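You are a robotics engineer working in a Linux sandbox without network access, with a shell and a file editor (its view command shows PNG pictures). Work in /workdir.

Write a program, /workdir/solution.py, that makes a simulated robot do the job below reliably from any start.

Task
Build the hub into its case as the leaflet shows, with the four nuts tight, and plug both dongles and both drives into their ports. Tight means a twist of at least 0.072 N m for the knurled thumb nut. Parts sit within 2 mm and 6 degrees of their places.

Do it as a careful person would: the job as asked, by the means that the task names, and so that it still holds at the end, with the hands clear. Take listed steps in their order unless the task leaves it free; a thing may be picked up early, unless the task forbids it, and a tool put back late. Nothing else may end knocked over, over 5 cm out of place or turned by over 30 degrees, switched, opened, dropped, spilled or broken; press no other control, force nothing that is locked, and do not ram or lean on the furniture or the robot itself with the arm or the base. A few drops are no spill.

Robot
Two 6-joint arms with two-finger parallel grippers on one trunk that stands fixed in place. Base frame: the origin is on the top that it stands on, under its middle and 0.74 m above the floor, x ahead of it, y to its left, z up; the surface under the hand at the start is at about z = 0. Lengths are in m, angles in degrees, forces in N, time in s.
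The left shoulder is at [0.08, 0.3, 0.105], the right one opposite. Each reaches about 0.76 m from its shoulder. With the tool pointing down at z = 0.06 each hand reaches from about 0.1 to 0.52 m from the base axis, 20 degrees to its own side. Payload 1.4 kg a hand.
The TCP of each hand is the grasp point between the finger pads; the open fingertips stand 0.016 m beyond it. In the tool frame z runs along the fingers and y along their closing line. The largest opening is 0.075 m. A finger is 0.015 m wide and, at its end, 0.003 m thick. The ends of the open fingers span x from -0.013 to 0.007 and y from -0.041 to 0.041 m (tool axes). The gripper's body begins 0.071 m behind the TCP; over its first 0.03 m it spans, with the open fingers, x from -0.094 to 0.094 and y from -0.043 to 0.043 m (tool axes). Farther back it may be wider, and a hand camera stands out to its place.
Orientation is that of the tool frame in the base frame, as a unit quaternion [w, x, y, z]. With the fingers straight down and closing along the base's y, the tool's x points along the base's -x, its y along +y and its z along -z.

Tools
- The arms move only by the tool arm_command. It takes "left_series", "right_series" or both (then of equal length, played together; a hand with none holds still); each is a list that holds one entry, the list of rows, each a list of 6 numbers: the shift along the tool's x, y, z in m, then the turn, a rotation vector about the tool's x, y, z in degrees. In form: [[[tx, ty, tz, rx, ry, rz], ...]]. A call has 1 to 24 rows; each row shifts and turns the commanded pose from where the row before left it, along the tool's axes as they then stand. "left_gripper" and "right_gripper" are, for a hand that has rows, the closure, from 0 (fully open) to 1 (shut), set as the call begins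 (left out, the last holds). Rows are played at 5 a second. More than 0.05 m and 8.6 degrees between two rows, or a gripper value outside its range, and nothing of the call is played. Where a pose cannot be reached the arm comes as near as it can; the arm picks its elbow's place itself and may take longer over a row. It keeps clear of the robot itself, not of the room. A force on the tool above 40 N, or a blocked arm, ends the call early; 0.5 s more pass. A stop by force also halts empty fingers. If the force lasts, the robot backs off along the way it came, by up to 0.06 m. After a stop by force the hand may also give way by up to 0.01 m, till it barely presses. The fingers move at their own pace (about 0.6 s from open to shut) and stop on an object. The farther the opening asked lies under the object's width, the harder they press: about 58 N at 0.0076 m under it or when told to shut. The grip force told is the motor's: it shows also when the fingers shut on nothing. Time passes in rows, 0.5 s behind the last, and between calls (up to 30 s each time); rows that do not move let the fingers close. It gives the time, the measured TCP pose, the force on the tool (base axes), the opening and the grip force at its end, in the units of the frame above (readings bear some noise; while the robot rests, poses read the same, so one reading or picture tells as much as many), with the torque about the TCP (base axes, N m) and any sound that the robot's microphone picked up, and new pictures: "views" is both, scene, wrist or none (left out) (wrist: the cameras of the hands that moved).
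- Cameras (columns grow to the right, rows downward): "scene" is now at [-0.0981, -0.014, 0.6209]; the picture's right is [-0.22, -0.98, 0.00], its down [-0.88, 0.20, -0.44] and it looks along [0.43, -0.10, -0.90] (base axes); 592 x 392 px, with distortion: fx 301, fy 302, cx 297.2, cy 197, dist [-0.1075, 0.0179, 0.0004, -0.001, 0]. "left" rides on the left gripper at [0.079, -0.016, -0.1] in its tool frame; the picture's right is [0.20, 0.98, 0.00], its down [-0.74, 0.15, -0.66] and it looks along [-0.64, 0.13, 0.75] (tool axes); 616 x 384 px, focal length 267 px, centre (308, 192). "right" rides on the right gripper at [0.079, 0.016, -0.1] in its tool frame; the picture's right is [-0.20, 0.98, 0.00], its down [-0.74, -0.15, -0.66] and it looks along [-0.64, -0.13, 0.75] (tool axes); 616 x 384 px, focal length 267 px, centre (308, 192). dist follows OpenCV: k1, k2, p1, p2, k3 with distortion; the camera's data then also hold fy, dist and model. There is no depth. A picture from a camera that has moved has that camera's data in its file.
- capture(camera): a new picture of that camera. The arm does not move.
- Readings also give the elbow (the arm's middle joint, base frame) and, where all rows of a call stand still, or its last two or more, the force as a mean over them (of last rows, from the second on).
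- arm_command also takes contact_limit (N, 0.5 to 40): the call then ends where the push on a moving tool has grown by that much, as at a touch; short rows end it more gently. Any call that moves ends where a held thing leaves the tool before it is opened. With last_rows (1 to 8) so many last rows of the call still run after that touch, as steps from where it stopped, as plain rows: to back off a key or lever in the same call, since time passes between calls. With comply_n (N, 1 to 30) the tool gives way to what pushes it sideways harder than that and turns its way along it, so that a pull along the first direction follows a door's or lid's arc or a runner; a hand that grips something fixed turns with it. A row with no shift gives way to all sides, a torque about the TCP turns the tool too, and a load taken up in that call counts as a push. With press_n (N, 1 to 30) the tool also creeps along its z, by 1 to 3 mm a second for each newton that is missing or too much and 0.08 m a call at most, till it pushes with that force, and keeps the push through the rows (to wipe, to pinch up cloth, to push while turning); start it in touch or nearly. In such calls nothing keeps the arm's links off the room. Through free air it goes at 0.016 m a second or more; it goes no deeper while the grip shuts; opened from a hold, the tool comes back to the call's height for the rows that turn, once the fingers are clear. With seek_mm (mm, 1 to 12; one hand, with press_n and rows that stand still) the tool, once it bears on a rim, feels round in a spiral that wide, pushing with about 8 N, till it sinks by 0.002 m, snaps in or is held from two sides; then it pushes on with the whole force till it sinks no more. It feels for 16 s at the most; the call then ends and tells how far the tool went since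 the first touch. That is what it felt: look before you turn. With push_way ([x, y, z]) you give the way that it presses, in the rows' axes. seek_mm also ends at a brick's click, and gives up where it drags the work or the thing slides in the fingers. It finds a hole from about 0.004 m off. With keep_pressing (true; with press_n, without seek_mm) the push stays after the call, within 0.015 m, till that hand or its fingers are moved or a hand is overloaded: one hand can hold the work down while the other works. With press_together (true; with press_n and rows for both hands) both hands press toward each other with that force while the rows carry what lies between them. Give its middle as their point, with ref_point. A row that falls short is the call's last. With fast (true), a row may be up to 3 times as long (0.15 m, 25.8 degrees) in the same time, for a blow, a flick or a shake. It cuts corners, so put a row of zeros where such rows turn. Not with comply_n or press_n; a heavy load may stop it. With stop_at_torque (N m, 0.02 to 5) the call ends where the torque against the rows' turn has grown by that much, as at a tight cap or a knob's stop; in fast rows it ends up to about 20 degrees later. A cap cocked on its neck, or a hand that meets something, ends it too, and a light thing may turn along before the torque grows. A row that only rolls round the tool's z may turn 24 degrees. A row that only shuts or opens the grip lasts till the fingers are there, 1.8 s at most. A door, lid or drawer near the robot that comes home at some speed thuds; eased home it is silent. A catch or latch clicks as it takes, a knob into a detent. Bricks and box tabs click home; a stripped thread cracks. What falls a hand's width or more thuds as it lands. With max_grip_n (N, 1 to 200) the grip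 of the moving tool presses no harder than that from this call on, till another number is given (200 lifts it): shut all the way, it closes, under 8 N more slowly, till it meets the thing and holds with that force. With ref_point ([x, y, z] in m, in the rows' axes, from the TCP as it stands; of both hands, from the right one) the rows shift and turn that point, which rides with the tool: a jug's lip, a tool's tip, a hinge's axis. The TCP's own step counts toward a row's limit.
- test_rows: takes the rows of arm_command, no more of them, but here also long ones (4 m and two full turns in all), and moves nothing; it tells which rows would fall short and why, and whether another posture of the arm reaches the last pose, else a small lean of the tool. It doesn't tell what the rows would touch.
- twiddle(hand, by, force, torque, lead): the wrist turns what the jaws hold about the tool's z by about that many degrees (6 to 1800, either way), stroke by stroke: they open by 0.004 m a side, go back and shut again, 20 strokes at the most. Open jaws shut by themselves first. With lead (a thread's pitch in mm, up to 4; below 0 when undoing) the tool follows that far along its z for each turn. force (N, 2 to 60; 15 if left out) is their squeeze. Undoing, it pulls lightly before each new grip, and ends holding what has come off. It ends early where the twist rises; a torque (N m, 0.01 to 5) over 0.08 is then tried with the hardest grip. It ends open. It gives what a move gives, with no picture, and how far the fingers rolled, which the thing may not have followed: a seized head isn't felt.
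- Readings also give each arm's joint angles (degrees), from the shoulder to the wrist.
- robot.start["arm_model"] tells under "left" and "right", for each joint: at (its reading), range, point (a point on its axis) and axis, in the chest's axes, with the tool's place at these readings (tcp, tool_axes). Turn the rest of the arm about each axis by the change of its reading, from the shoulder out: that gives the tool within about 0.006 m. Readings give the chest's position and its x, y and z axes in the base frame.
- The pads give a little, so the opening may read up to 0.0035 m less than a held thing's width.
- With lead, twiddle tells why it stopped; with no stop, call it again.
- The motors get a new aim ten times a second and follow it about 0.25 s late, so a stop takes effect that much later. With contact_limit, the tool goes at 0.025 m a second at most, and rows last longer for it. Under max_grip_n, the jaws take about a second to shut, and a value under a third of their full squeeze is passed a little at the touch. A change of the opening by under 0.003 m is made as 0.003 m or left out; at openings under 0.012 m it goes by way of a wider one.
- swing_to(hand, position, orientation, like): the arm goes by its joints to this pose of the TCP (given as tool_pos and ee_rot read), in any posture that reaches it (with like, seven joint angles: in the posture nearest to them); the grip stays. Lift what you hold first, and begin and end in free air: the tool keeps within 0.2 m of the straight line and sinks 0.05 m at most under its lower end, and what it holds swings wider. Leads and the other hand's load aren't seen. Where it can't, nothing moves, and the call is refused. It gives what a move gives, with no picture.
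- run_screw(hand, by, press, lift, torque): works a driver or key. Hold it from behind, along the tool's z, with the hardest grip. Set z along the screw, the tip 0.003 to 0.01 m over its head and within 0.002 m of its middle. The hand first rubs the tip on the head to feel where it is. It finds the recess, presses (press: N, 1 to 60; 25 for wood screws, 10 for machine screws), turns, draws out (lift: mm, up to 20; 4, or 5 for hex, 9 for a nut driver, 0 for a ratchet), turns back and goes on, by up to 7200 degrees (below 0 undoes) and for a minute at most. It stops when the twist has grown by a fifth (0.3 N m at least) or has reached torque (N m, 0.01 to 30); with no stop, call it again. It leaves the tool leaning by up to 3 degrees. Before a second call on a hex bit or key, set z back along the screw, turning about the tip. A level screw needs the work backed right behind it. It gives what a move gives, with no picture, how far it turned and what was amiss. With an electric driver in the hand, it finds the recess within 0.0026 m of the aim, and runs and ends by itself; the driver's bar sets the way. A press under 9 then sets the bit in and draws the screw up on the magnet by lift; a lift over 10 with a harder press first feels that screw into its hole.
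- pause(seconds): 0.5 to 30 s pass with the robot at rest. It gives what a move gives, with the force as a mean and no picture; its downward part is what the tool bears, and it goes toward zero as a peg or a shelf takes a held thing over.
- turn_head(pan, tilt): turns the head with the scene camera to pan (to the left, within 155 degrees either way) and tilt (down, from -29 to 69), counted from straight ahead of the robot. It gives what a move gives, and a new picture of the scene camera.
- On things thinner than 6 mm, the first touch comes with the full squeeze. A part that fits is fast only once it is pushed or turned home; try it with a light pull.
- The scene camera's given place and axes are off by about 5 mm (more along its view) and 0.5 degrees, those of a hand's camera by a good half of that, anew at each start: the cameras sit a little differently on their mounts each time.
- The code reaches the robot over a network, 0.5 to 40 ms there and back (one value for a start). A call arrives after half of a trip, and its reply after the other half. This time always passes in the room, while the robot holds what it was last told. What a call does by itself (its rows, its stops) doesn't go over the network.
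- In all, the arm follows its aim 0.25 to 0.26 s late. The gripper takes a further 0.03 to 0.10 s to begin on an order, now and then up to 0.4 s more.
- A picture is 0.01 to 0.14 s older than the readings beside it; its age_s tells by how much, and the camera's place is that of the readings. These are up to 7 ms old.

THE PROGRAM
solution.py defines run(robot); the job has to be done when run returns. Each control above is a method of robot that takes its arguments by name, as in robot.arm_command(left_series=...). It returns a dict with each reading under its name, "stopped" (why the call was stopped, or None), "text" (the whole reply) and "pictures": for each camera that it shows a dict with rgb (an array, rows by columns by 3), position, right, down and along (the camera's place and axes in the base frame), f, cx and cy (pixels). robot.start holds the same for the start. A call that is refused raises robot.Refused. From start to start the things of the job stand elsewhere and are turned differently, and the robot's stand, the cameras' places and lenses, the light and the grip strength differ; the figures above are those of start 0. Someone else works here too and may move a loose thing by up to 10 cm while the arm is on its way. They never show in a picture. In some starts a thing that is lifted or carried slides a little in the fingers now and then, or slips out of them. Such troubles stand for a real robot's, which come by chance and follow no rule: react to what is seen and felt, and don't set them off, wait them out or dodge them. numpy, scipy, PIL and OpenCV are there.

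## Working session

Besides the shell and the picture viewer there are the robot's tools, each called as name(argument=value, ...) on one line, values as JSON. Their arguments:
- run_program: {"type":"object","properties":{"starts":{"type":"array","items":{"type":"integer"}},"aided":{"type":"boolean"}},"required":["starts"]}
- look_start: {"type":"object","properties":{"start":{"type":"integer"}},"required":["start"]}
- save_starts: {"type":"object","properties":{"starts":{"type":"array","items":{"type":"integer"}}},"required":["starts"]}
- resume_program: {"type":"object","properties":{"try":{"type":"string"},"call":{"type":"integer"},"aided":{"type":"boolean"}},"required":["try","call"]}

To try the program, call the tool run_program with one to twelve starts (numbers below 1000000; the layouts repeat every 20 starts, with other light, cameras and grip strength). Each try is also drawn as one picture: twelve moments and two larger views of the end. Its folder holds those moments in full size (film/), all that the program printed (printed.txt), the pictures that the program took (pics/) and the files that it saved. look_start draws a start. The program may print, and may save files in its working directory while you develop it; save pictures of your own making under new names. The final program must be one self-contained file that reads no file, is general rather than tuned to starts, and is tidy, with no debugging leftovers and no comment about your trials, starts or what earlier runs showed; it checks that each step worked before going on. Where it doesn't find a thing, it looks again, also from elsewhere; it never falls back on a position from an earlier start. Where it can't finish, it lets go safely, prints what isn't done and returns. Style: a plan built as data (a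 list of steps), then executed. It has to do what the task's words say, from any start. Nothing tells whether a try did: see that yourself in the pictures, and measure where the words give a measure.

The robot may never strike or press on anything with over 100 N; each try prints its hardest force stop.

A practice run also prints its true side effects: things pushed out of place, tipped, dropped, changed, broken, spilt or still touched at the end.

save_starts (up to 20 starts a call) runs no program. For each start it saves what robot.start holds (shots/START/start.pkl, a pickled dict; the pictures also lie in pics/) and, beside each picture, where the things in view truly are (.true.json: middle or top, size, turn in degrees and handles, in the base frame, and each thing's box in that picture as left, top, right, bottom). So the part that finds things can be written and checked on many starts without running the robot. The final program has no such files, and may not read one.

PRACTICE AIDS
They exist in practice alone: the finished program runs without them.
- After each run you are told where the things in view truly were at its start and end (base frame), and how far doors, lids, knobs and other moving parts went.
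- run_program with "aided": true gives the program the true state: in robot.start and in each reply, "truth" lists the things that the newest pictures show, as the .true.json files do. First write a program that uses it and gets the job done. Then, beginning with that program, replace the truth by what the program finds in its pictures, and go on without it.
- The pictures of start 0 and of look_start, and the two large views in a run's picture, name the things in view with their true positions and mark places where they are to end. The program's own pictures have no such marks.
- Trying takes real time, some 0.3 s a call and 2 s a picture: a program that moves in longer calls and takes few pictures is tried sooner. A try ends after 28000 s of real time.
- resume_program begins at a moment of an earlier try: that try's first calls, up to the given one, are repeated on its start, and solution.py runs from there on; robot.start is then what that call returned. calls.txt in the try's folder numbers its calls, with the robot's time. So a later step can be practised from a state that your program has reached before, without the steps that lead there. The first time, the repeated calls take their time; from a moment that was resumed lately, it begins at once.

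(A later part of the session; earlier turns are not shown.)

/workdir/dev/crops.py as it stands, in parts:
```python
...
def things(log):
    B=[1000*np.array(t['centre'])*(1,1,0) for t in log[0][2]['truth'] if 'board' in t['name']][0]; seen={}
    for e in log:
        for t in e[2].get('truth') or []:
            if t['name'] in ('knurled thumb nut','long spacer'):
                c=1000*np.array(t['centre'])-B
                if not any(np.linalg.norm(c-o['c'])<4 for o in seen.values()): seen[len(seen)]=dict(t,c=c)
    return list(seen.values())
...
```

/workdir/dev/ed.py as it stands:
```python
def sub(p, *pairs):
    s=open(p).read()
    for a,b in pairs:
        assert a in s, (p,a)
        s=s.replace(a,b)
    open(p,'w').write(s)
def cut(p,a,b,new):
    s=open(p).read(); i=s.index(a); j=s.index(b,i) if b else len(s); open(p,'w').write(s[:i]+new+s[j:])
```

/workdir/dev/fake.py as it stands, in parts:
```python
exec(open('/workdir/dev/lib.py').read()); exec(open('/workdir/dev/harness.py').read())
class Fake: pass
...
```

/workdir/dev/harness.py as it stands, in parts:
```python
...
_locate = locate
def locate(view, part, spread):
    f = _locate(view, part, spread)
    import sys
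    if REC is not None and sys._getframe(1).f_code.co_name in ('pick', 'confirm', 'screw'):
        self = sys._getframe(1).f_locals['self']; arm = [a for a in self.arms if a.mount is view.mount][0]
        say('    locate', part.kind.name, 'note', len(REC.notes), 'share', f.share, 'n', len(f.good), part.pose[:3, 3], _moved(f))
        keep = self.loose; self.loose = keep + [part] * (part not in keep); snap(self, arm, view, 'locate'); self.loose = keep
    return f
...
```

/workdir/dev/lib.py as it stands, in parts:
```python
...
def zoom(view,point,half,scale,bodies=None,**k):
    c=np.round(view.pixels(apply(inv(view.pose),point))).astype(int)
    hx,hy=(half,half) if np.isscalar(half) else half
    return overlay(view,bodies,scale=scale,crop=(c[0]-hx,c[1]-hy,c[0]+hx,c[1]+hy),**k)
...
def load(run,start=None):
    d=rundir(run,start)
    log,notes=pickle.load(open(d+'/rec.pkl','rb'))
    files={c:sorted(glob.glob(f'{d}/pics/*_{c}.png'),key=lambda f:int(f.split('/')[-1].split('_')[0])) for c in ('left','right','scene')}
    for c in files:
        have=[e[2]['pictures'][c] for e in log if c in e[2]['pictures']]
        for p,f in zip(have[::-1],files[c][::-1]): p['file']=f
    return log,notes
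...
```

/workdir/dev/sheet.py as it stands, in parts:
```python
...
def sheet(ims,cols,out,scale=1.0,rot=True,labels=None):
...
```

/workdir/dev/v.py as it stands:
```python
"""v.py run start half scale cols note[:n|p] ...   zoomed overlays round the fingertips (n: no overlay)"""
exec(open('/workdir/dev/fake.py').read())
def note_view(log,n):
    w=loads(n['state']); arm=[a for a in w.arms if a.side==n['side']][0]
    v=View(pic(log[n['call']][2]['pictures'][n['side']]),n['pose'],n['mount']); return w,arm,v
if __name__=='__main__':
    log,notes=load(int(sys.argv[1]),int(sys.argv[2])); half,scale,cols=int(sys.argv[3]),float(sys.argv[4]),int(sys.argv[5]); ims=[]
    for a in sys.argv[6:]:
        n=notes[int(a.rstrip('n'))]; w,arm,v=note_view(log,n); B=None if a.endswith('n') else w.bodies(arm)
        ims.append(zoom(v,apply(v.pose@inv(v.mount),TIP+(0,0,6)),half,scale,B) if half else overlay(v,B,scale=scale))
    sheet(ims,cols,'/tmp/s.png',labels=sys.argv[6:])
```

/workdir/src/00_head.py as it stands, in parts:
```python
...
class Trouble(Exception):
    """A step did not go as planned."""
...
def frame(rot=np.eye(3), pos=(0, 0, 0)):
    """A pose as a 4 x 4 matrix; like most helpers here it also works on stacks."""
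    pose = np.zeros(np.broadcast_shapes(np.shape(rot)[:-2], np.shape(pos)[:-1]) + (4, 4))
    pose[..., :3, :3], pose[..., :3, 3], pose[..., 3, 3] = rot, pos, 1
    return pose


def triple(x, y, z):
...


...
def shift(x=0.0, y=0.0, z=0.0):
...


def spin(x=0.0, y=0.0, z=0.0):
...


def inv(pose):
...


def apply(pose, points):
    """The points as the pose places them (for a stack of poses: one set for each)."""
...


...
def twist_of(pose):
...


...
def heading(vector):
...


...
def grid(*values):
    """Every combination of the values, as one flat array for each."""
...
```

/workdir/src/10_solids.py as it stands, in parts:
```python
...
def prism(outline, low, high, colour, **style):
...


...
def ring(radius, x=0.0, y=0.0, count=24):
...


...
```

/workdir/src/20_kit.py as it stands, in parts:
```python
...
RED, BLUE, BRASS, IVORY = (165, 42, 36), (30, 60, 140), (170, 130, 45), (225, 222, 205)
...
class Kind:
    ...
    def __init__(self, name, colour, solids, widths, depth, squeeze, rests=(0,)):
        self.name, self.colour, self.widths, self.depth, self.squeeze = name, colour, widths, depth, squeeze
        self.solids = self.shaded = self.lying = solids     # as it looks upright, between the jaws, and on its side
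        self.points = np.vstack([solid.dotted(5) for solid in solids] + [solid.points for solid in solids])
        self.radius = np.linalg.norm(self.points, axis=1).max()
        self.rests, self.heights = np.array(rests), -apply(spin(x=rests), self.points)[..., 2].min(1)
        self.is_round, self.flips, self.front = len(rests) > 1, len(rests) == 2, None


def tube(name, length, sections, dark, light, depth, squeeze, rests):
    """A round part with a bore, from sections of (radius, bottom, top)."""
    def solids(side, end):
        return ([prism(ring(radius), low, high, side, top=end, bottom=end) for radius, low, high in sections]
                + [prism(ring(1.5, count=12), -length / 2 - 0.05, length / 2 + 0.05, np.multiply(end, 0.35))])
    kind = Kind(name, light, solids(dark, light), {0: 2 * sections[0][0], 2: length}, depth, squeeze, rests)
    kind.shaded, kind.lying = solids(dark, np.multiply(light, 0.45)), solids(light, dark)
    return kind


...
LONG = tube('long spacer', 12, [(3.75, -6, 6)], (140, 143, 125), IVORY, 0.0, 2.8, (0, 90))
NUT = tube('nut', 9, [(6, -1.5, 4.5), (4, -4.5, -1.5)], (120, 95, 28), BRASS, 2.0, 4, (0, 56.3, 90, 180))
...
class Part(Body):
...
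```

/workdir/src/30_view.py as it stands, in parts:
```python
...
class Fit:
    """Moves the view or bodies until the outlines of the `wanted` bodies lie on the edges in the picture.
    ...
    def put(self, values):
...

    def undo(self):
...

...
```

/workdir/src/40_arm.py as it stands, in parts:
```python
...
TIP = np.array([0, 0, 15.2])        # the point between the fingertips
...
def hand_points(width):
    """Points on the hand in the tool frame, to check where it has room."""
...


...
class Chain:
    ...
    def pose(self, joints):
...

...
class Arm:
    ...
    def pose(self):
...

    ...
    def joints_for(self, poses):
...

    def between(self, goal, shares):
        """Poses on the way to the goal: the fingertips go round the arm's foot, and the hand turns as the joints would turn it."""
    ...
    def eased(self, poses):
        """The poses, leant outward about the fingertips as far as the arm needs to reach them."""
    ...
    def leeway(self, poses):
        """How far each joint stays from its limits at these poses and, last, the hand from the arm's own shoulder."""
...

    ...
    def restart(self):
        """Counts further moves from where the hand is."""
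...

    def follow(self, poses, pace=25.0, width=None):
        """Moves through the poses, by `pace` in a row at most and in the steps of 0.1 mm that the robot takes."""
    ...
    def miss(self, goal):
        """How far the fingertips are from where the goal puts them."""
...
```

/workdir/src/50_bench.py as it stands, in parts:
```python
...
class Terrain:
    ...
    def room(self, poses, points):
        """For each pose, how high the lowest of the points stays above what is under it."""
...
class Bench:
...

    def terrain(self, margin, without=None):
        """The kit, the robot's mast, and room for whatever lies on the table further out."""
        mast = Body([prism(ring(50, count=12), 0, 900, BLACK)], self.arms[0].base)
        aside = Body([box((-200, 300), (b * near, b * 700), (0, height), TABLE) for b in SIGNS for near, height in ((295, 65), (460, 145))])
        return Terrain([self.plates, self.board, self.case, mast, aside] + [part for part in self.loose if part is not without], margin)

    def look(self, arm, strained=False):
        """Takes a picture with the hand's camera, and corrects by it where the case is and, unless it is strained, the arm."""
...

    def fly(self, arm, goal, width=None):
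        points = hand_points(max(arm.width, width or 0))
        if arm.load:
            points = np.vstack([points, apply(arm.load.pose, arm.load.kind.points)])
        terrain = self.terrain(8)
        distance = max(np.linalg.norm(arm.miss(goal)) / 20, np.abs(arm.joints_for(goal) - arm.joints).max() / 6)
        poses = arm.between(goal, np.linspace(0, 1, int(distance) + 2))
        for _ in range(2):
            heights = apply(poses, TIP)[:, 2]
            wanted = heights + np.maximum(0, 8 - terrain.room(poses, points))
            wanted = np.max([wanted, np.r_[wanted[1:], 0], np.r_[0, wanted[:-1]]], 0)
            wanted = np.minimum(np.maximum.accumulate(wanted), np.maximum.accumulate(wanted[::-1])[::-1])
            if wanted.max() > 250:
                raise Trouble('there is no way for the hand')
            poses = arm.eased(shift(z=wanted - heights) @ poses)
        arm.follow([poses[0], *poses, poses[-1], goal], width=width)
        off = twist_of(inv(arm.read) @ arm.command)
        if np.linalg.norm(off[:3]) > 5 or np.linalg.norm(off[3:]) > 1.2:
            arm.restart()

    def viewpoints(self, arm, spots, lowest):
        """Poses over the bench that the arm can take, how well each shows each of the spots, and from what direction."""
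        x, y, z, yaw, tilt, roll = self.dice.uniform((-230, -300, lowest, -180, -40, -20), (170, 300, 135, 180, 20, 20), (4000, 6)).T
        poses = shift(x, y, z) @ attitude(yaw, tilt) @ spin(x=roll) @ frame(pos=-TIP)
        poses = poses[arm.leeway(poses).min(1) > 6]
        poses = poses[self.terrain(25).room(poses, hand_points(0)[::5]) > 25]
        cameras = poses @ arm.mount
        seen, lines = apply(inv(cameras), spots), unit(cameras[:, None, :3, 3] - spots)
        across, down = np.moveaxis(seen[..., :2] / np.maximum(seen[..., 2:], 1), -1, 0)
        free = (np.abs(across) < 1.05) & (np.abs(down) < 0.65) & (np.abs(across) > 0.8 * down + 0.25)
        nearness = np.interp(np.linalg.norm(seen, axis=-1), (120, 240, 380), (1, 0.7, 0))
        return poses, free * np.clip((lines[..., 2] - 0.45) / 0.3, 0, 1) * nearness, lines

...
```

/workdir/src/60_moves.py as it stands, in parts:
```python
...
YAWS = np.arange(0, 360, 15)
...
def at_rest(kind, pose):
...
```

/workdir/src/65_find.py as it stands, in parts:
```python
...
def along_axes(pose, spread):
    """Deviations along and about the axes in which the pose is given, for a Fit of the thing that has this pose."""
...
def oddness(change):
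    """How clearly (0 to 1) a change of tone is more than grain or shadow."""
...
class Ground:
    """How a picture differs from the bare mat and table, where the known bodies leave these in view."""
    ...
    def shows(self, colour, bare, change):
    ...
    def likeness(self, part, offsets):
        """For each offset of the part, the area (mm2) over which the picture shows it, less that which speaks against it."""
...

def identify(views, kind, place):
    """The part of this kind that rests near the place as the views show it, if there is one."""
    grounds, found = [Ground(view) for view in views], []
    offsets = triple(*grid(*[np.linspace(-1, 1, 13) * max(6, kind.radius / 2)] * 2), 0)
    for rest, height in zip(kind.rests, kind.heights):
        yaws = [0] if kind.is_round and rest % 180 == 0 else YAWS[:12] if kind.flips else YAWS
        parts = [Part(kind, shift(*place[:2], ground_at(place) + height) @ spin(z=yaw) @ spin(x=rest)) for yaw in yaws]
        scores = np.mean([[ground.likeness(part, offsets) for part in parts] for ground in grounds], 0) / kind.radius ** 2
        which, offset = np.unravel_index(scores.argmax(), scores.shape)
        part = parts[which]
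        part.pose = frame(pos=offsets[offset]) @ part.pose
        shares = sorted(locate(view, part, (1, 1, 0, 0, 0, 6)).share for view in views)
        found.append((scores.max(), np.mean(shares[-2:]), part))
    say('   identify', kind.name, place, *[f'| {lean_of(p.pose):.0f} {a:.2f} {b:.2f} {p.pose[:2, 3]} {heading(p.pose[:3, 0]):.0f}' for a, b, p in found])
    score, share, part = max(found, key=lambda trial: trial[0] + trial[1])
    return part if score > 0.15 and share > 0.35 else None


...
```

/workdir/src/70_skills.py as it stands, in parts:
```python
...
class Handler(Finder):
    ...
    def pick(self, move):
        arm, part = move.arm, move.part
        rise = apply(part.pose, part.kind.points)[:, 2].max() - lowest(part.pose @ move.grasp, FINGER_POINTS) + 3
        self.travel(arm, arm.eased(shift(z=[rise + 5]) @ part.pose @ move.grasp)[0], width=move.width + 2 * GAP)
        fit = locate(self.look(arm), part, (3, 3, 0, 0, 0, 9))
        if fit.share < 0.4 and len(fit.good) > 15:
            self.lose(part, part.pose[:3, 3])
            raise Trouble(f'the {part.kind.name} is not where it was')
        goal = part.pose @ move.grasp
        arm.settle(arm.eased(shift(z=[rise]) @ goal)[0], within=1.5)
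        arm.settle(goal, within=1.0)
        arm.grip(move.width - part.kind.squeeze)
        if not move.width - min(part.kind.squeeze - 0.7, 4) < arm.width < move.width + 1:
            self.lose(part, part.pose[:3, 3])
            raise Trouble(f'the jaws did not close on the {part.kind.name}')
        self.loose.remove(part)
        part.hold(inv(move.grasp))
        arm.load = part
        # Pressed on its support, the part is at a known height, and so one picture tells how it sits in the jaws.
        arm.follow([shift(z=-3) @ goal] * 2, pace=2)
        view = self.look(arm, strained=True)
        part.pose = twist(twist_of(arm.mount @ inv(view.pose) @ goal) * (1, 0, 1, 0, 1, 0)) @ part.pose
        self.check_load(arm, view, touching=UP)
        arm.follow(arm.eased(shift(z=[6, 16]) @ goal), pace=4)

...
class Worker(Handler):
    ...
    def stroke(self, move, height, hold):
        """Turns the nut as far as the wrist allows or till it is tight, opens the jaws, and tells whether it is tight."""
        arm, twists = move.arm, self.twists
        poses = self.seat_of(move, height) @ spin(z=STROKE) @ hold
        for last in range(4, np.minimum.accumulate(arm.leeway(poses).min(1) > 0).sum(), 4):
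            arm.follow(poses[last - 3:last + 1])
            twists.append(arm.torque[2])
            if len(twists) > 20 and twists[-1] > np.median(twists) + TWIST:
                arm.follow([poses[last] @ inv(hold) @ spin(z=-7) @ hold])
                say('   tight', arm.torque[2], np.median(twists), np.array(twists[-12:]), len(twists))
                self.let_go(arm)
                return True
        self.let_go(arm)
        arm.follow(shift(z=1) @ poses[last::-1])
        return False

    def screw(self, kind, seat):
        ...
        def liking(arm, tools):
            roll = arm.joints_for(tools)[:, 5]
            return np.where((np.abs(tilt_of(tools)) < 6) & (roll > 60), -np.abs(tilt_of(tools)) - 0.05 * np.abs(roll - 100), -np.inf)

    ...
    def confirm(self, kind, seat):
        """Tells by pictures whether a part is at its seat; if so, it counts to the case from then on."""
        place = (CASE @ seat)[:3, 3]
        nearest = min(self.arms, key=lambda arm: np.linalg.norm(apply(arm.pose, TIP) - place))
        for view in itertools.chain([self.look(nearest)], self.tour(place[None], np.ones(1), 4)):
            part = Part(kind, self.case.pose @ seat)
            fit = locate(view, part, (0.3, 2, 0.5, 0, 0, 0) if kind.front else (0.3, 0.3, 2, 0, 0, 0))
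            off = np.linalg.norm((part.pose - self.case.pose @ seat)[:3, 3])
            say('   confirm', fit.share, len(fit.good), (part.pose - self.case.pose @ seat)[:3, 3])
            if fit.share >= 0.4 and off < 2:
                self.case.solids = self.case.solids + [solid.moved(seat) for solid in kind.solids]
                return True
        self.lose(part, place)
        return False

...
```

View /tmp/s.png

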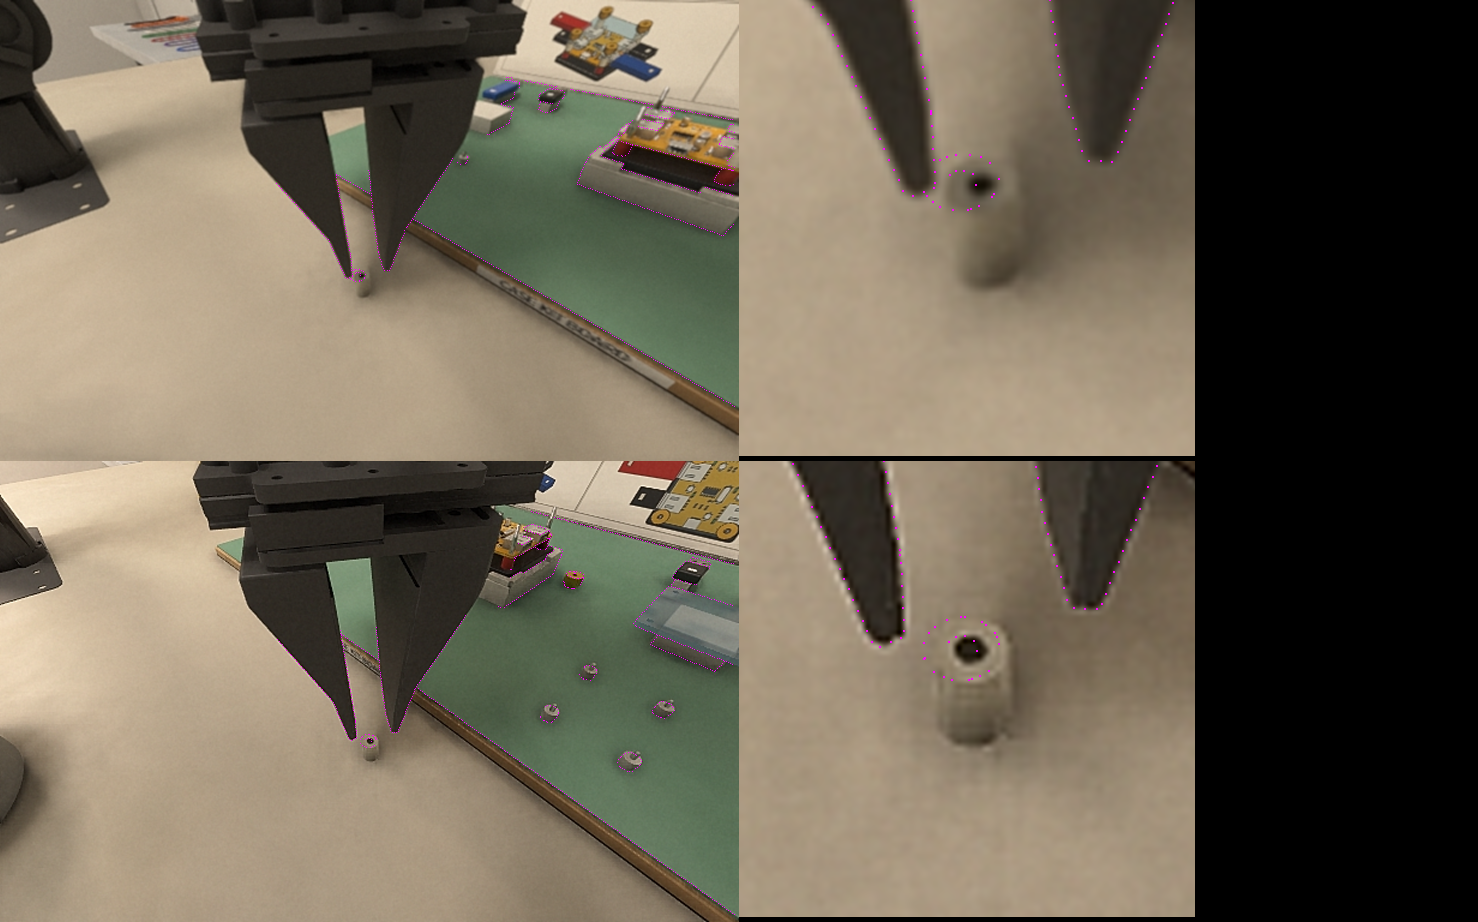

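```bash
cd /workdir; python - <<'E'
exec(open('/workdir/dev/ed.py').read())
cut('src/50_bench.py','    def fly(','    def viewpoints(','''    def route(self, arm, goal, points):
        """Poses that lead over all that is in the way; if the mast is, they swing out from it."""
        terrain = self.terrain(8, mast=46)
        count = int(max(np.linalg.norm(arm.miss(goal)) / 20, np.abs(arm.joints_for(goal) - arm.joints).max() / 6)) + 2
        for detour in (0, 3, 6):
            swing = np.pad(np.full(count, 20.0 * detour), detour, 'linear_ramp')
            poses = shift(x=swing) @ arm.between(goal, np.pad(np.linspace(0, 1, count), detour, 'edge'))
            for _ in range(2):
                heights = apply(poses, TIP)[:, 2]
                wanted = heights + np.maximum(0, 8 - terrain.room(poses, points))
                wanted = np.max([wanted, np.r_[wanted[1:], 0], np.r_[0, wanted[:-1]]], 0)
                wanted = np.minimum(np.maximum.accumulate(wanted), np.maximum.accumulate(wanted[::-1])[::-1])
                if wanted.max() > 250:
                    break
                poses = arm.eased(shift(z=wanted - heights) @ poses)
            else:
                return [poses[0], *poses, poses[-1], goal]
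        raise Trouble('there is no way for the hand')

    def fly(self, arm, goal, width=None):
        points = hand_points(max(arm.width, width or 0))
        if arm.load:
            points = np.vstack([points, apply(arm.load.pose, arm.load.kind.points)])
        arm.follow(self.route(arm, goal, points), width=width)
        off = twist_of(inv(arm.read) @ arm.command)
        if np.linalg.norm(off[:3]) > 5 or np.linalg.norm(off[3:]) > 1.2:
            arm.restart()

''')
sub('src/50_bench.py',("def terrain(self, margin, without=None):","def terrain(self, margin, without=None, mast=58):"),("prism(ring(50, count=12), 0, 900","prism(ring(mast, count=12), 0, 900"))
sub('src/70_skills.py',("roll = arm.joints_for(tools)[:, 5]","roll = arm.sign * arm.joints_for(tools)[:, 5]"),
("""        for last in range(4, np.minimum.accumulate(arm.leeway(poses).min(1) > 0).sum(), 4):
""","""        count = np.minimum.accumulate(arm.leeway(poses).min(1) > 0).sum()
        for last in range(4, max(count, 5), 4):
"""))
sub('src/20_kit.py',("self.solids = self.shaded = self.lying = solids     # as it looks upright, between the jaws, and on its side",
 "self.solids = self.dim = self.shaded = self.lying = solids  # as it looks upright, under the hand, in it, and on its side"),
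 ("kind.shaded, kind.lying = solids(dark, np.multiply(light, 0.45)), solids(light, dark)","kind.dim, kind.shaded, kind.lying = solids(dark, dark), solids(dark, np.multiply(light, 0.45)), solids(light, dark)"))
cut('src/65_find.py','def locate(','def identify(','''def locate(view, part, spread, looks=None):
    """Corrects where a part lies, within deviations along and about the world's axes, in the best of its looks; gives the fit."""
    spread = np.multiply(spread, (1, 1, 1, 1, 1, not (part.kind.is_round and abs(part.pose[2, 2]) > 0.9)))
    bodies, usual, fits = view.bodies + [part] * (part not in view.bodies), part.solids, []
    for part.solids in [usual] + [solids for solids in looks or [] if solids is not usual]:
        fits.append(Fit(view, bodies, [part], {part: along_axes(part.pose, spread)}, search=(2, 1), spacing=1.5))
        fits[-1].undo()
    fit, part.solids = max(fits, key=lambda fit: fit.share), usual
    fit.put(fit.values * (fit.share >= 0.4))
    return fit


''')
sub('src/70_skills.py',("locate(self.look(arm), part, (3, 3, 0, 0, 0, 9))","locate(self.look(arm), part, (3, 3, 0, 0, 0, 9), [part.kind.dim])"),
 ("(0.3, 0.3, 2, 0, 0, 0))","(0.3, 0.3, 2, 0, 0, 0), [kind.dim])"))
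sub('dev/harness.py',("def locate(view, part, spread):\n    f = _locate(view, part, spread)","def locate(view, part, *a):\n    f = _locate(view, part, *a)"))
E
cat > /tmp/a.py <<'E'
exec(open('/workdir/dev/crops.py').read().split("if __name__=='__main__':\n    ims=[];labels")[0])
def nv(log,n):
    w,arm,v=note_view(log,n); v.bodies=w.bodies(arm); return w,arm,v
for s,k in ((9,97),(3,85)):
    log,notes=load(27,s); w,arm,v=nv(log,notes[k])
    p=min((p for p in w.loose if p.kind is LONG),key=lambda p:np.linalg.norm(p.pose[:3,3]-apply(arm.pose,TIP)))
    f=locate(v,p,(3,3,0,0,0,9),[LONG.dim]); print(f.share,len(f.good),p.pose[:3,3])
log,notes=load(27,9); T=[t for t in things(log) if t['tilt']>10]; print(T)
ims=[]
for t,call in zip(sorted(T,key=lambda t:t['tilt']),(65,95)):
    for n in [n for n in notes if n['call']<=call][-3:]:
        w,arm,v=nv(log,n); d=np.linalg.norm(v.pose[:3,3]-t['c']); h=int(3300/d)
        ims.append(zoom(v,t['c'],h,100/h))
        p=at_rest(NUT,frame(pos=t['c'])@spin(z=-71+0)@spin(x=t['tilt'])); p=Part(NUT,shift(*t['c'][:2],p.pose[2,3])@spin(z=-71)@spin(x=t['tilt'])); locate(v,p,(1,1,0,0,0,6))
        ims.append(zoom(v,t['c'],h,100/h,v.bodies+[p],wanted=[p]))
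sheet(ims,6,'/tmp/s.png'); print(NUT.heights)
E
OMP_NUM_THREADS=1 python /tmp/a.py
```

```text
0.6666666666666666 6 [-198.43   70.57    6.05]
0.6666666666666666 6 [-190.04  -57.22    6.05]
[{'name': 'knurled thumb nut', 'centre': [0.407, 0.187, 0.005], 'size': [0.012, 0.012, 0.009], 'yaw': -136.0, 'tilt': 180, 'foot_top_z': [0.0, 0.009], 'c': array([ 36., 242.,   5.])}, {'name': 'knurled thumb nut', 'centre': [0.364, 0.176, 0.006], 'size': [0.012, 0.012, 0.009], 'yaw': -151.0, 'tilt': 56, 'foot_top_z': [-0.003, 0.015], 'c': array([ -7., 231.,   6.])}, {'name': 'long spacer', 'centre': [0.384, -0.078, 0.059], 'size': [0.008, 0.008, 0.012], 'yaw': 68.0, 'tilt': 11, 'foot_top_z': [0.053, 0.066], 'c': array([ 13., -23.,  59.])}]
[4.55 5.82 6.   4.55]
```

View /tmp/s.png

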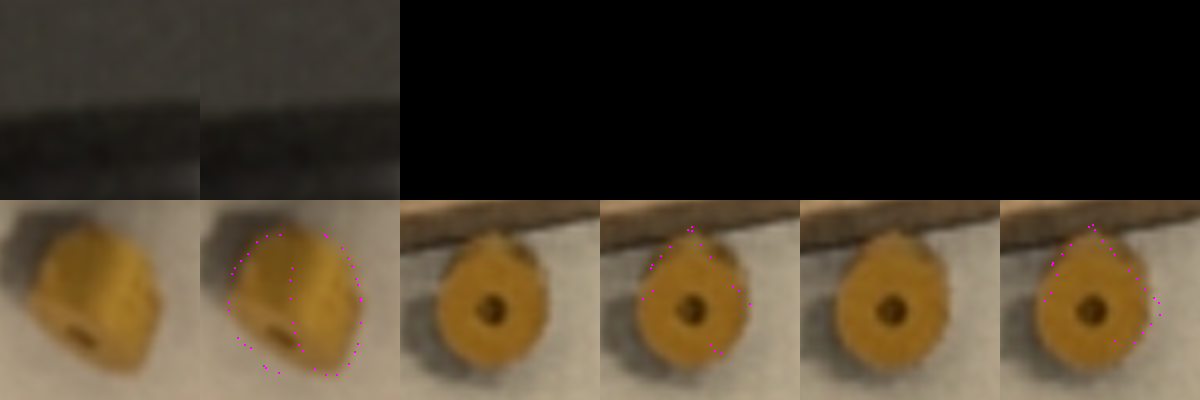

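```bash
cd /workdir; cat > /tmp/a.py <<'E'
exec(open('/workdir/dev/crops.py').read().split("if __name__=='__main__':\n    ims=[];labels")[0])
def nv(log,n):
    w,arm,v=note_view(log,n); v.bodies=w.bodies(arm); return w,arm,v
log,notes=load(27,9); c=np.array([-7,231,5.8])
V=[nv(log,n)[2] for n in [n for n in notes if n['call']<=65][-3:]]; G=[Ground(v) for v in V]
print([ (v.pose[:3,3]-c).round() for v in V])
offsets = triple(*grid(*[np.linspace(-1, 1, 13) * 6] * 2), 0)
S=[]
for yaw in YAWS:
    p=Part(NUT,shift(*c)@spin(z=yaw)@spin(x=56.3)); L=np.array([g.likeness(p,offsets) for g in G])/NUT.radius**2
    p.pose=frame(pos=offsets[L.mean(0).argmax()])@p.pose
    sh=[locate(v,p,(1,1,0,0,0,6)).share for v in V]; S.append((np.mean(sh),p)); print(yaw,L.mean(0).max().round(2),L.max(1),np.array(sh),heading(p.pose[:3,0]).round())
p=max(S,key=lambda s:s[0])[1]; ims=[]
for v,g in zip(V,G):
    h=int(3300/np.linalg.norm(v.pose[:3,3]-c)); ims.append(zoom(v,c,h,100/h,v.bodies+[p],wanted=[p]))
    v.rgb=np.dstack([255*g.shows(BRASS,g.bare,g.change),100*g.open,255*oddness(g.change)]); ims.append(zoom(v,c,h,100/h))
sheet(ims,6,'/tmp/s.png')
E
OMP_NUM_THREADS=1 python /tmp/a.py
```

```text
[array([-69., -12., 186.]), array([ 64., -35., 207.]), array([ 64., -35., 207.])]
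0 0.83 [0.79 0.86 0.86] [0.38 0.44 0.43] 3.0
15 0.85 [0.77 0.9  0.9 ] [0.39 0.41 0.47] 17.0
30 0.84 [0.75 0.92 0.93] [0.56 0.41 0.43] 29.0
45 0.79 [0.72 0.9  0.9 ] [0.5  0.39 0.38] 43.0
60 0.79 [0.66 0.89 0.9 ] [0.39 0.36 0.32] 60.0
75 0.81 [0.64 0.88 0.9 ] [0.38 0.33 0.3 ] 75.0
90 0.8 [0.63 0.87 0.89] [0.43 0.35 0.38] 90.0
105 0.77 [0.63 0.83 0.86] [0.37 0.34 0.31] 105.0
120 0.77 [0.65 0.83 0.85] [0.29 0.45 0.45] 118.0
135 0.8 [0.66 0.85 0.89] [0.58 0.69 0.62] 154.0
150 0.83 [0.71 0.88 0.92] [0.65 0.72 0.59] 155.0
165 0.85 [0.73 0.9  0.93] [0.67 0.66 0.64] 156.0
180 0.81 [0.74 0.88 0.9 ] [0.55 0.69 0.62] 158.0
195 0.78 [0.77 0.82 0.85] [0.39 0.4  0.28] -164.0
210 0.78 [0.76 0.8  0.82] [0.29 0.36 0.29] -150.0
225 0.81 [0.82 0.8  0.83] [0.33 0.31 0.37] -135.0
240 0.84 [0.91 0.81 0.85] [0.31 0.38 0.36] -120.0
255 0.86 [0.92 0.85 0.88] [0.33 0.42 0.4 ] -105.0
270 0.9 [0.92 0.87 0.9 ] [0.38 0.54 0.43] -87.0
285 0.92 [0.94 0.9  0.92] [0.32 0.54 0.4 ] -72.0
300 0.9 [0.9  0.89 0.92] [0.38 0.45 0.59] -54.0
315 0.89 [0.9  0.88 0.9 ] [0.45 0.55 0.6 ] -42.0
330 0.86 [0.88 0.88 0.89] [0.45 0.59 0.6 ] -37.0
345 0.83 [0.82 0.86 0.87] [0.32 0.36 0.42] -16.0
```

View /tmp/s.png

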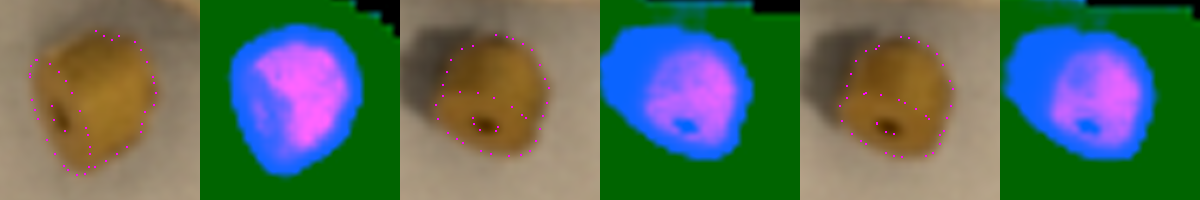

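```bash
cd /workdir && wc -l src/*.py dev/*.py dev/*.sh && cat src/00_head.py src/10_solids.py src/20_kit.py
```

```text
    91 src/00_head.py
    72 src/10_solids.py
   101 src/20_kit.py
   237 src/30_view.py
   291 src/40_arm.py
   178 src/50_bench.py
   154 src/60_moves.py
   141 src/65_find.py
   330 src/70_skills.py
    31 src/90_run.py
    39 dev/armfit.py
    43 dev/ba.py
    72 dev/base.py
    19 dev/bias.py
     7 dev/calls.py
    20 dev/crops.py
     8 dev/ed.py
     4 dev/fake.py
   112 dev/harness.py
    12 dev/held.py
    44 dev/kin.py
    39 dev/kitfit.py
    30 dev/lib.py
    15 dev/rec.py
    12 dev/sheet.py
    11 dev/v.py
    32 dev/x_push.py
    25 dev/x_selfcol.py
    14 dev/x_stiff.py
    23 dev/x_survey.py
    22 dev/x_truthfind.py
     5 dev/build.sh
     5 dev/resume.sh
  2239 total
import copy
import functools
import itertools

import cv2
import numpy as np
from scipy.spatial import ConvexHull
from scipy.spatial.transform import Rotation

# Lengths are in mm and angles in degrees, except in the calls to the robot. The world frame lies on the
# table under the middle of the kit's board, with x away from the robot, y to the left and z up.


class Trouble(Exception):
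    """A step did not go as planned."""


# ---------------------------------------------------------------- poses

UP = np.array([0.0, 0.0, 1.0])
SIGNS = (-1, 1)


def frame(rot=np.eye(3), pos=(0, 0, 0)):
    """A pose as a 4 x 4 matrix; like most helpers here it also works on stacks."""
    pose = np.zeros(np.broadcast_shapes(np.shape(rot)[:-2], np.shape(pos)[:-1]) + (4, 4))
    pose[..., :3, :3], pose[..., :3, 3], pose[..., 3, 3] = rot, pos, 1
    return pose


def triple(x, y, z):
    return np.stack(np.broadcast_arrays(x, y, z), -1).astype(float)


def turn(vector):
    vector = np.array(vector, float)
    return Rotation.from_rotvec(vector.reshape(-1, 3), degrees=True).as_matrix().reshape(vector.shape + (3,))


def shift(x=0.0, y=0.0, z=0.0):
    return frame(pos=triple(x, y, z))


def spin(x=0.0, y=0.0, z=0.0):
    return frame(turn(triple(x, y, z)))


def inv(pose):
    back = np.swapaxes(pose[..., :3, :3], -1, -2)
    return frame(back, -(back @ pose[..., :3, 3:])[..., 0])


def apply(pose, points):
    """The points as the pose places them (for a stack of poses: one set for each)."""
    points = np.asarray(points, float)
    return points @ np.swapaxes(pose[..., :3, :3], -1, -2) + (pose[..., :3, 3] if points.ndim == 1 else pose[..., None, :3, 3])


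def twist(change):
    """The pose for three shifts and a rotation vector."""
    change = np.asarray(change, float)
    return frame(turn(change[..., 3:]), change[..., :3])


def twist_of(pose):
    return np.concatenate([pose[..., :3, 3], Rotation.from_matrix(pose[..., :3, :3]).as_rotvec(degrees=True)], -1)


def unit(vector):
    return vector / (np.linalg.norm(vector, axis=-1, keepdims=True) + 1e-12)


def heading(vector):
    return np.degrees(np.arctan2(vector[..., 1], vector[..., 0]))


def angle_about(axis, first, second):
    """The turn about the axis that brings the first vector nearest to the second."""
    level = (first * second).sum(-1) - (first * axis).sum(-1) * (second * axis).sum(-1)
    return np.degrees(np.arctan2((np.cross(first, second) * axis).sum(-1), level))


def lean_of(pose):
    return np.degrees(np.arccos(np.clip(pose[..., 2, 2], -1, 1)))


def grid(*values):
    """Every combination of the values, as one flat array for each."""
    return [column.ravel() for column in np.meshgrid(*values, indexing='ij')]


# ---------------------------------------------------------------- shapes


class Solid:
    """A convex piece of one colour. A piece that is not `sharp` only hides others and takes up room."""

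    def __init__(self, points, colour, top=None, bottom=None, sharp=True):
        points = np.asarray(points, float)
        hull = ConvexHull(points)
        planes, face = np.unique(np.round(hull.equations, 6) + 0.0, axis=0, return_inverse=True)
        self.points, self.planes, self.sharp = points[hull.vertices], planes, sharp
        self.colours = np.tile(np.array(colour, float), (len(planes), 1))
        for way, paint in ((1, top), (-1, bottom)):
            if paint is not None:
                self.colours[way * planes[:, 2] > 0.99] = paint
        edges = np.array([(*np.delete(hull.simplices[i], k), face[i], face[j])
                          for i, beside in enumerate(hull.neighbors) for k, j in enumerate(beside) if face[i] < face[j]])
        self.ends, self.sides = points[edges[:, :2]], edges[:, 2:]
        self.painted = np.any(self.colours[self.sides[:, 0]] != self.colours[self.sides[:, 1]], axis=1)

    def cast(self, origin, rays):
        """Depth at which each ray enters (inf for a miss), and the colour there."""
        height = self.planes[:, :3] @ origin + self.planes[:, 3]
        slope = rays @ self.planes[:, :3].T
        slope[slope == 0] = 1e-12
        depth = -height / slope
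        enter = np.where(slope < 0, depth, -np.inf)
        face, near = enter.argmax(1), enter.max(1)
        far = np.where(slope > 0, depth, np.inf).min(1)
        return np.where((near < far) & (near > 0), near, np.inf), self.colours[face]

    def moved(self, pose):
        other = copy.copy(self)
        other.points, other.ends, other.planes = apply(pose, self.points), apply(pose, self.ends), self.planes @ inv(pose)
        return other

    def dotted(self, spacing):
        """Points along all edges."""
        points = np.vstack([np.linspace(a, b, int(np.linalg.norm(b - a) / spacing) + 2) for a, b in self.ends])
        return points[np.unique(np.round(points / spacing * 2), axis=0, return_index=True)[1]]


def prism(outline, low, high, colour, **style):
    return Solid([(x, y, z) for x, y in outline for z in (low, high)], colour, **style)


def box(xs, ys, zs, colour, **style):
    return Solid(list(itertools.product(xs, ys, zs)), colour, **style)


def soft_box(xs, ys, zs, radius, colour):
    """A box whose edges are rounded off."""
    corners, middle = np.array(list(itertools.product(xs, ys, zs)), float), np.mean([xs, ys, zs], 1)
    return Solid([corner + np.sign(middle - corner) * 0.62 * radius * inset for corner in corners for inset in 1 - np.eye(3)], colour)


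def ring(radius, x=0.0, y=0.0, count=24):
    angles = np.arange(count) * 2 * np.pi / count
    return np.c_[x + radius * np.cos(angles), y + radius * np.sin(angles)]


def rounded(half, radius):
    return np.vstack([ring(radius, x, y, 16) for x, y in itertools.product((radius - half, half - radius), repeat=2)])


class Body:
    """Solids that move together, with their pose in the world or, if `held`, in the tool frame."""

    def __init__(self, solids, pose=np.eye(4), held=False):
        self.solids, self.pose, self.held = solids, pose, held


# ---------------------------------------------------------------- the kit

GREEN, WOOD, TABLE, WHITE = (88, 128, 100), (140, 105, 65), (165, 155, 138), (165, 165, 158)
BLACK, AMBER, STEEL, GLASS = (44, 44, 48), (185, 125, 25), (160, 160, 160), (78, 112, 132)
RED, BLUE, BRASS, IVORY = (165, 42, 36), (30, 60, 140), (170, 130, 45), (225, 222, 205)
QUADRANTS = list(itertools.product(SIGNS, SIGNS))
BOARD = np.array([150.0, 220.0])    # half its size
MAT = 10.2                          # height of its top
CASE = shift(-10, 0, 31.5)          # the middle of the case bottom's top face, in its nest
POSTS = [(23.4 * a, 23.4 * b) for a, b in QUADRANTS]
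POST_TIP = 28.5                     # over the case bottom


class Kind:
    """A sort of part: its shape about the point where it is gripped, and how it may be gripped.

    `widths` are its sizes along the axes on which the fingers may close. The fingertips go `depth` under that point,
    and the jaws are told to close to `squeeze` under its width. `rests` are the leans of its z axis at which it stays.
    """

    def __init__(self, name, colour, solids, widths, depth, squeeze, rests=(0,)):
        self.name, self.colour, self.widths, self.depth, self.squeeze = name, colour, widths, depth, squeeze
        self.solids = self.dim = self.shaded = self.lying = solids  # as it looks upright, under the hand, in it, and on its side
        self.points = np.vstack([solid.dotted(5) for solid in solids] + [solid.points for solid in solids])
        self.radius = np.linalg.norm(self.points, axis=1).max()
        self.rests, self.heights = np.array(rests), -apply(spin(x=rests), self.points)[..., 2].min(1)
        self.is_round, self.flips, self.front = len(rests) > 1, len(rests) == 2, None


def tube(name, length, sections, dark, light, depth, squeeze, rests):
    """A round part with a bore, from sections of (radius, bottom, top)."""
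    def solids(side, end):
        return ([prism(ring(radius), low, high, side, top=end, bottom=end) for radius, low, high in sections]
                + [prism(ring(1.5, count=12), -length / 2 - 0.05, length / 2 + 0.05, np.multiply(end, 0.35))])
    kind = Kind(name, light, solids(dark, light), {0: 2 * sections[0][0], 2: length}, depth, squeeze, rests)
    kind.dim, kind.shaded, kind.lying = solids(dark, dark), solids(dark, np.multiply(light, 0.45)), solids(light, dark)
    return kind


def plug(name, length, width, colour):
    """A USB plug along x, gripped 8 mm from its rear end."""
    front = length - 8
    solids = [soft_box((-8, front), (-width / 2, width / 2), (-3.5, 3.5), 1.5, colour),
              box((front, front + 12), (-6, 6), (2.05, 2.25), STEEL),
              box((front, front + 11.9), (-5.9, 5.9), (-2.25, 2.05), STEEL, sharp=False)]
    kind = Kind(name, colour, solids, {1: width}, 3.5, 9)
    kind.front = front
    return kind


SHORT = tube('short spacer', 8, [(3.75, -4, 4)], (125, 32, 28), RED, 2.0, 2.8, (0, 90))
LONG = tube('long spacer', 12, [(3.75, -6, 6)], (140, 143, 125), IVORY, 0.0, 2.8, (0, 90))
NUT = tube('nut', 9, [(6, -1.5, 4.5), (4, -4.5, -1.5)], (120, 95, 28), BRASS, 2.0, 4, (0, 56.3, 90, 180))
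HUB = Kind('hub', AMBER,
           [prism(rounded(27, 2.5), -0.8, 0.8, AMBER), box((-27, -18), (-4, 4), (0.8, 4.8), AMBER, top=STEEL, sharp=False),
            box((-20, 20), (-12, 12), (0.8, 6), AMBER, sharp=False)]
           + [box((11.85 * a - 6.8, 11.85 * a + 6.8), (13 * b, 27 * b), (0.8, 6.5), AMBER, top=STEEL) for a, b in QUADRANTS],
           {0: 54, 1: 54}, 4.5, 4)
COVER = Kind('cover', GLASS, [prism(rounded(29, 3), -1.5, 1.5, GLASS)], {0: 58, 1: 58}, 4.5, 4)
DONGLE = plug('dongle', 20, 14.8, BLACK)
RED_DRIVE = plug('red drive', 44, 15.9, RED)
BLUE_DRIVE = plug('blue drive', 44, 15.9, BLUE)

# The parts for which the board has a stand, and how they lie there.
STANDS = ([(SHORT, shift(-115, y, 19)) for y in (-141, -105, 105, 141)]
          + [(HUB, shift(0, 135, 24.8)), (COVER, shift(0, -135, 25.5))]
          + [(kind, shift(82 - kind.front, y, 22.5))
             for kind, y in ((DONGLE, 110), (DONGLE, -110), (BLUE_DRIVE, 155), (RED_DRIVE, -155))])


class Part(Body):
    def __init__(self, kind, pose):
        super().__init__(kind.lying if abs(pose[2, 2]) < 0.3 else kind.solids, pose)
        self.kind = kind

    def hold(self, pose):
        self.pose, self.held, self.solids = pose, True, self.kind.shaded


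def make_board():
    """The board with its nest, pegs and stands."""
    slab = [(a * (BOARD[0] - inset), b * (BOARD[1] - inset), z) for a, b in QUADRANTS for inset, z in ((2.5, MAT - 0.05), (0, 7), (0, 0))]
    solids = [box((-147.5, 147.5), (-217.4, 217.4), (MAT - 0.05, MAT), GREEN), Solid(slab, WOOD, sharp=False),
              box((-45.8, 25.8), (-35.8, 35.8), (MAT, 25.9), WHITE),
              box((-16.7, 16.7), (118.3, 151.7), (MAT, 24), WHITE), box((-16.7, 16.7), (-151, -119), (MAT, 24), WHITE)]
    for a, b in QUADRANTS:
        solids.append(box((-10 + 18.3 * a, -10 + 35.8 * a), (31.6 * b, 35.8 * b), (25.9, 29.8), WHITE))
        solids.append(box((-10 + 31.6 * a, -10 + 35.8 * a), (18.3 * b, 31.3 * b), (25.9, 29.8), WHITE))
        for x in (-115, -72):
            solids.append(prism(ring(3.3, x, b * (123 + 18 * a), 16), MAT, 15, WHITE))
    for b in SIGNS:
        solids += [box((x, 80.8), (b * y - 4.9, b * y + 4.9), (MAT, 19), WHITE) for x, y in ((39.2, 155), (63.4, 110))]
    return Body(solids)


def make_case():
    posts = [Solid([(*point, z) for radius, z in ((1.5, 0), (1.5, POST_TIP - 2), (0.5, POST_TIP)) for point in ring(radius, x, y, 12)],
                   (130, 135, 130), sharp=False) for x, y in POSTS]
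    return Body([prism(rounded(31, 3), -5.5, 0, BLACK)] + posts, CASE)
```

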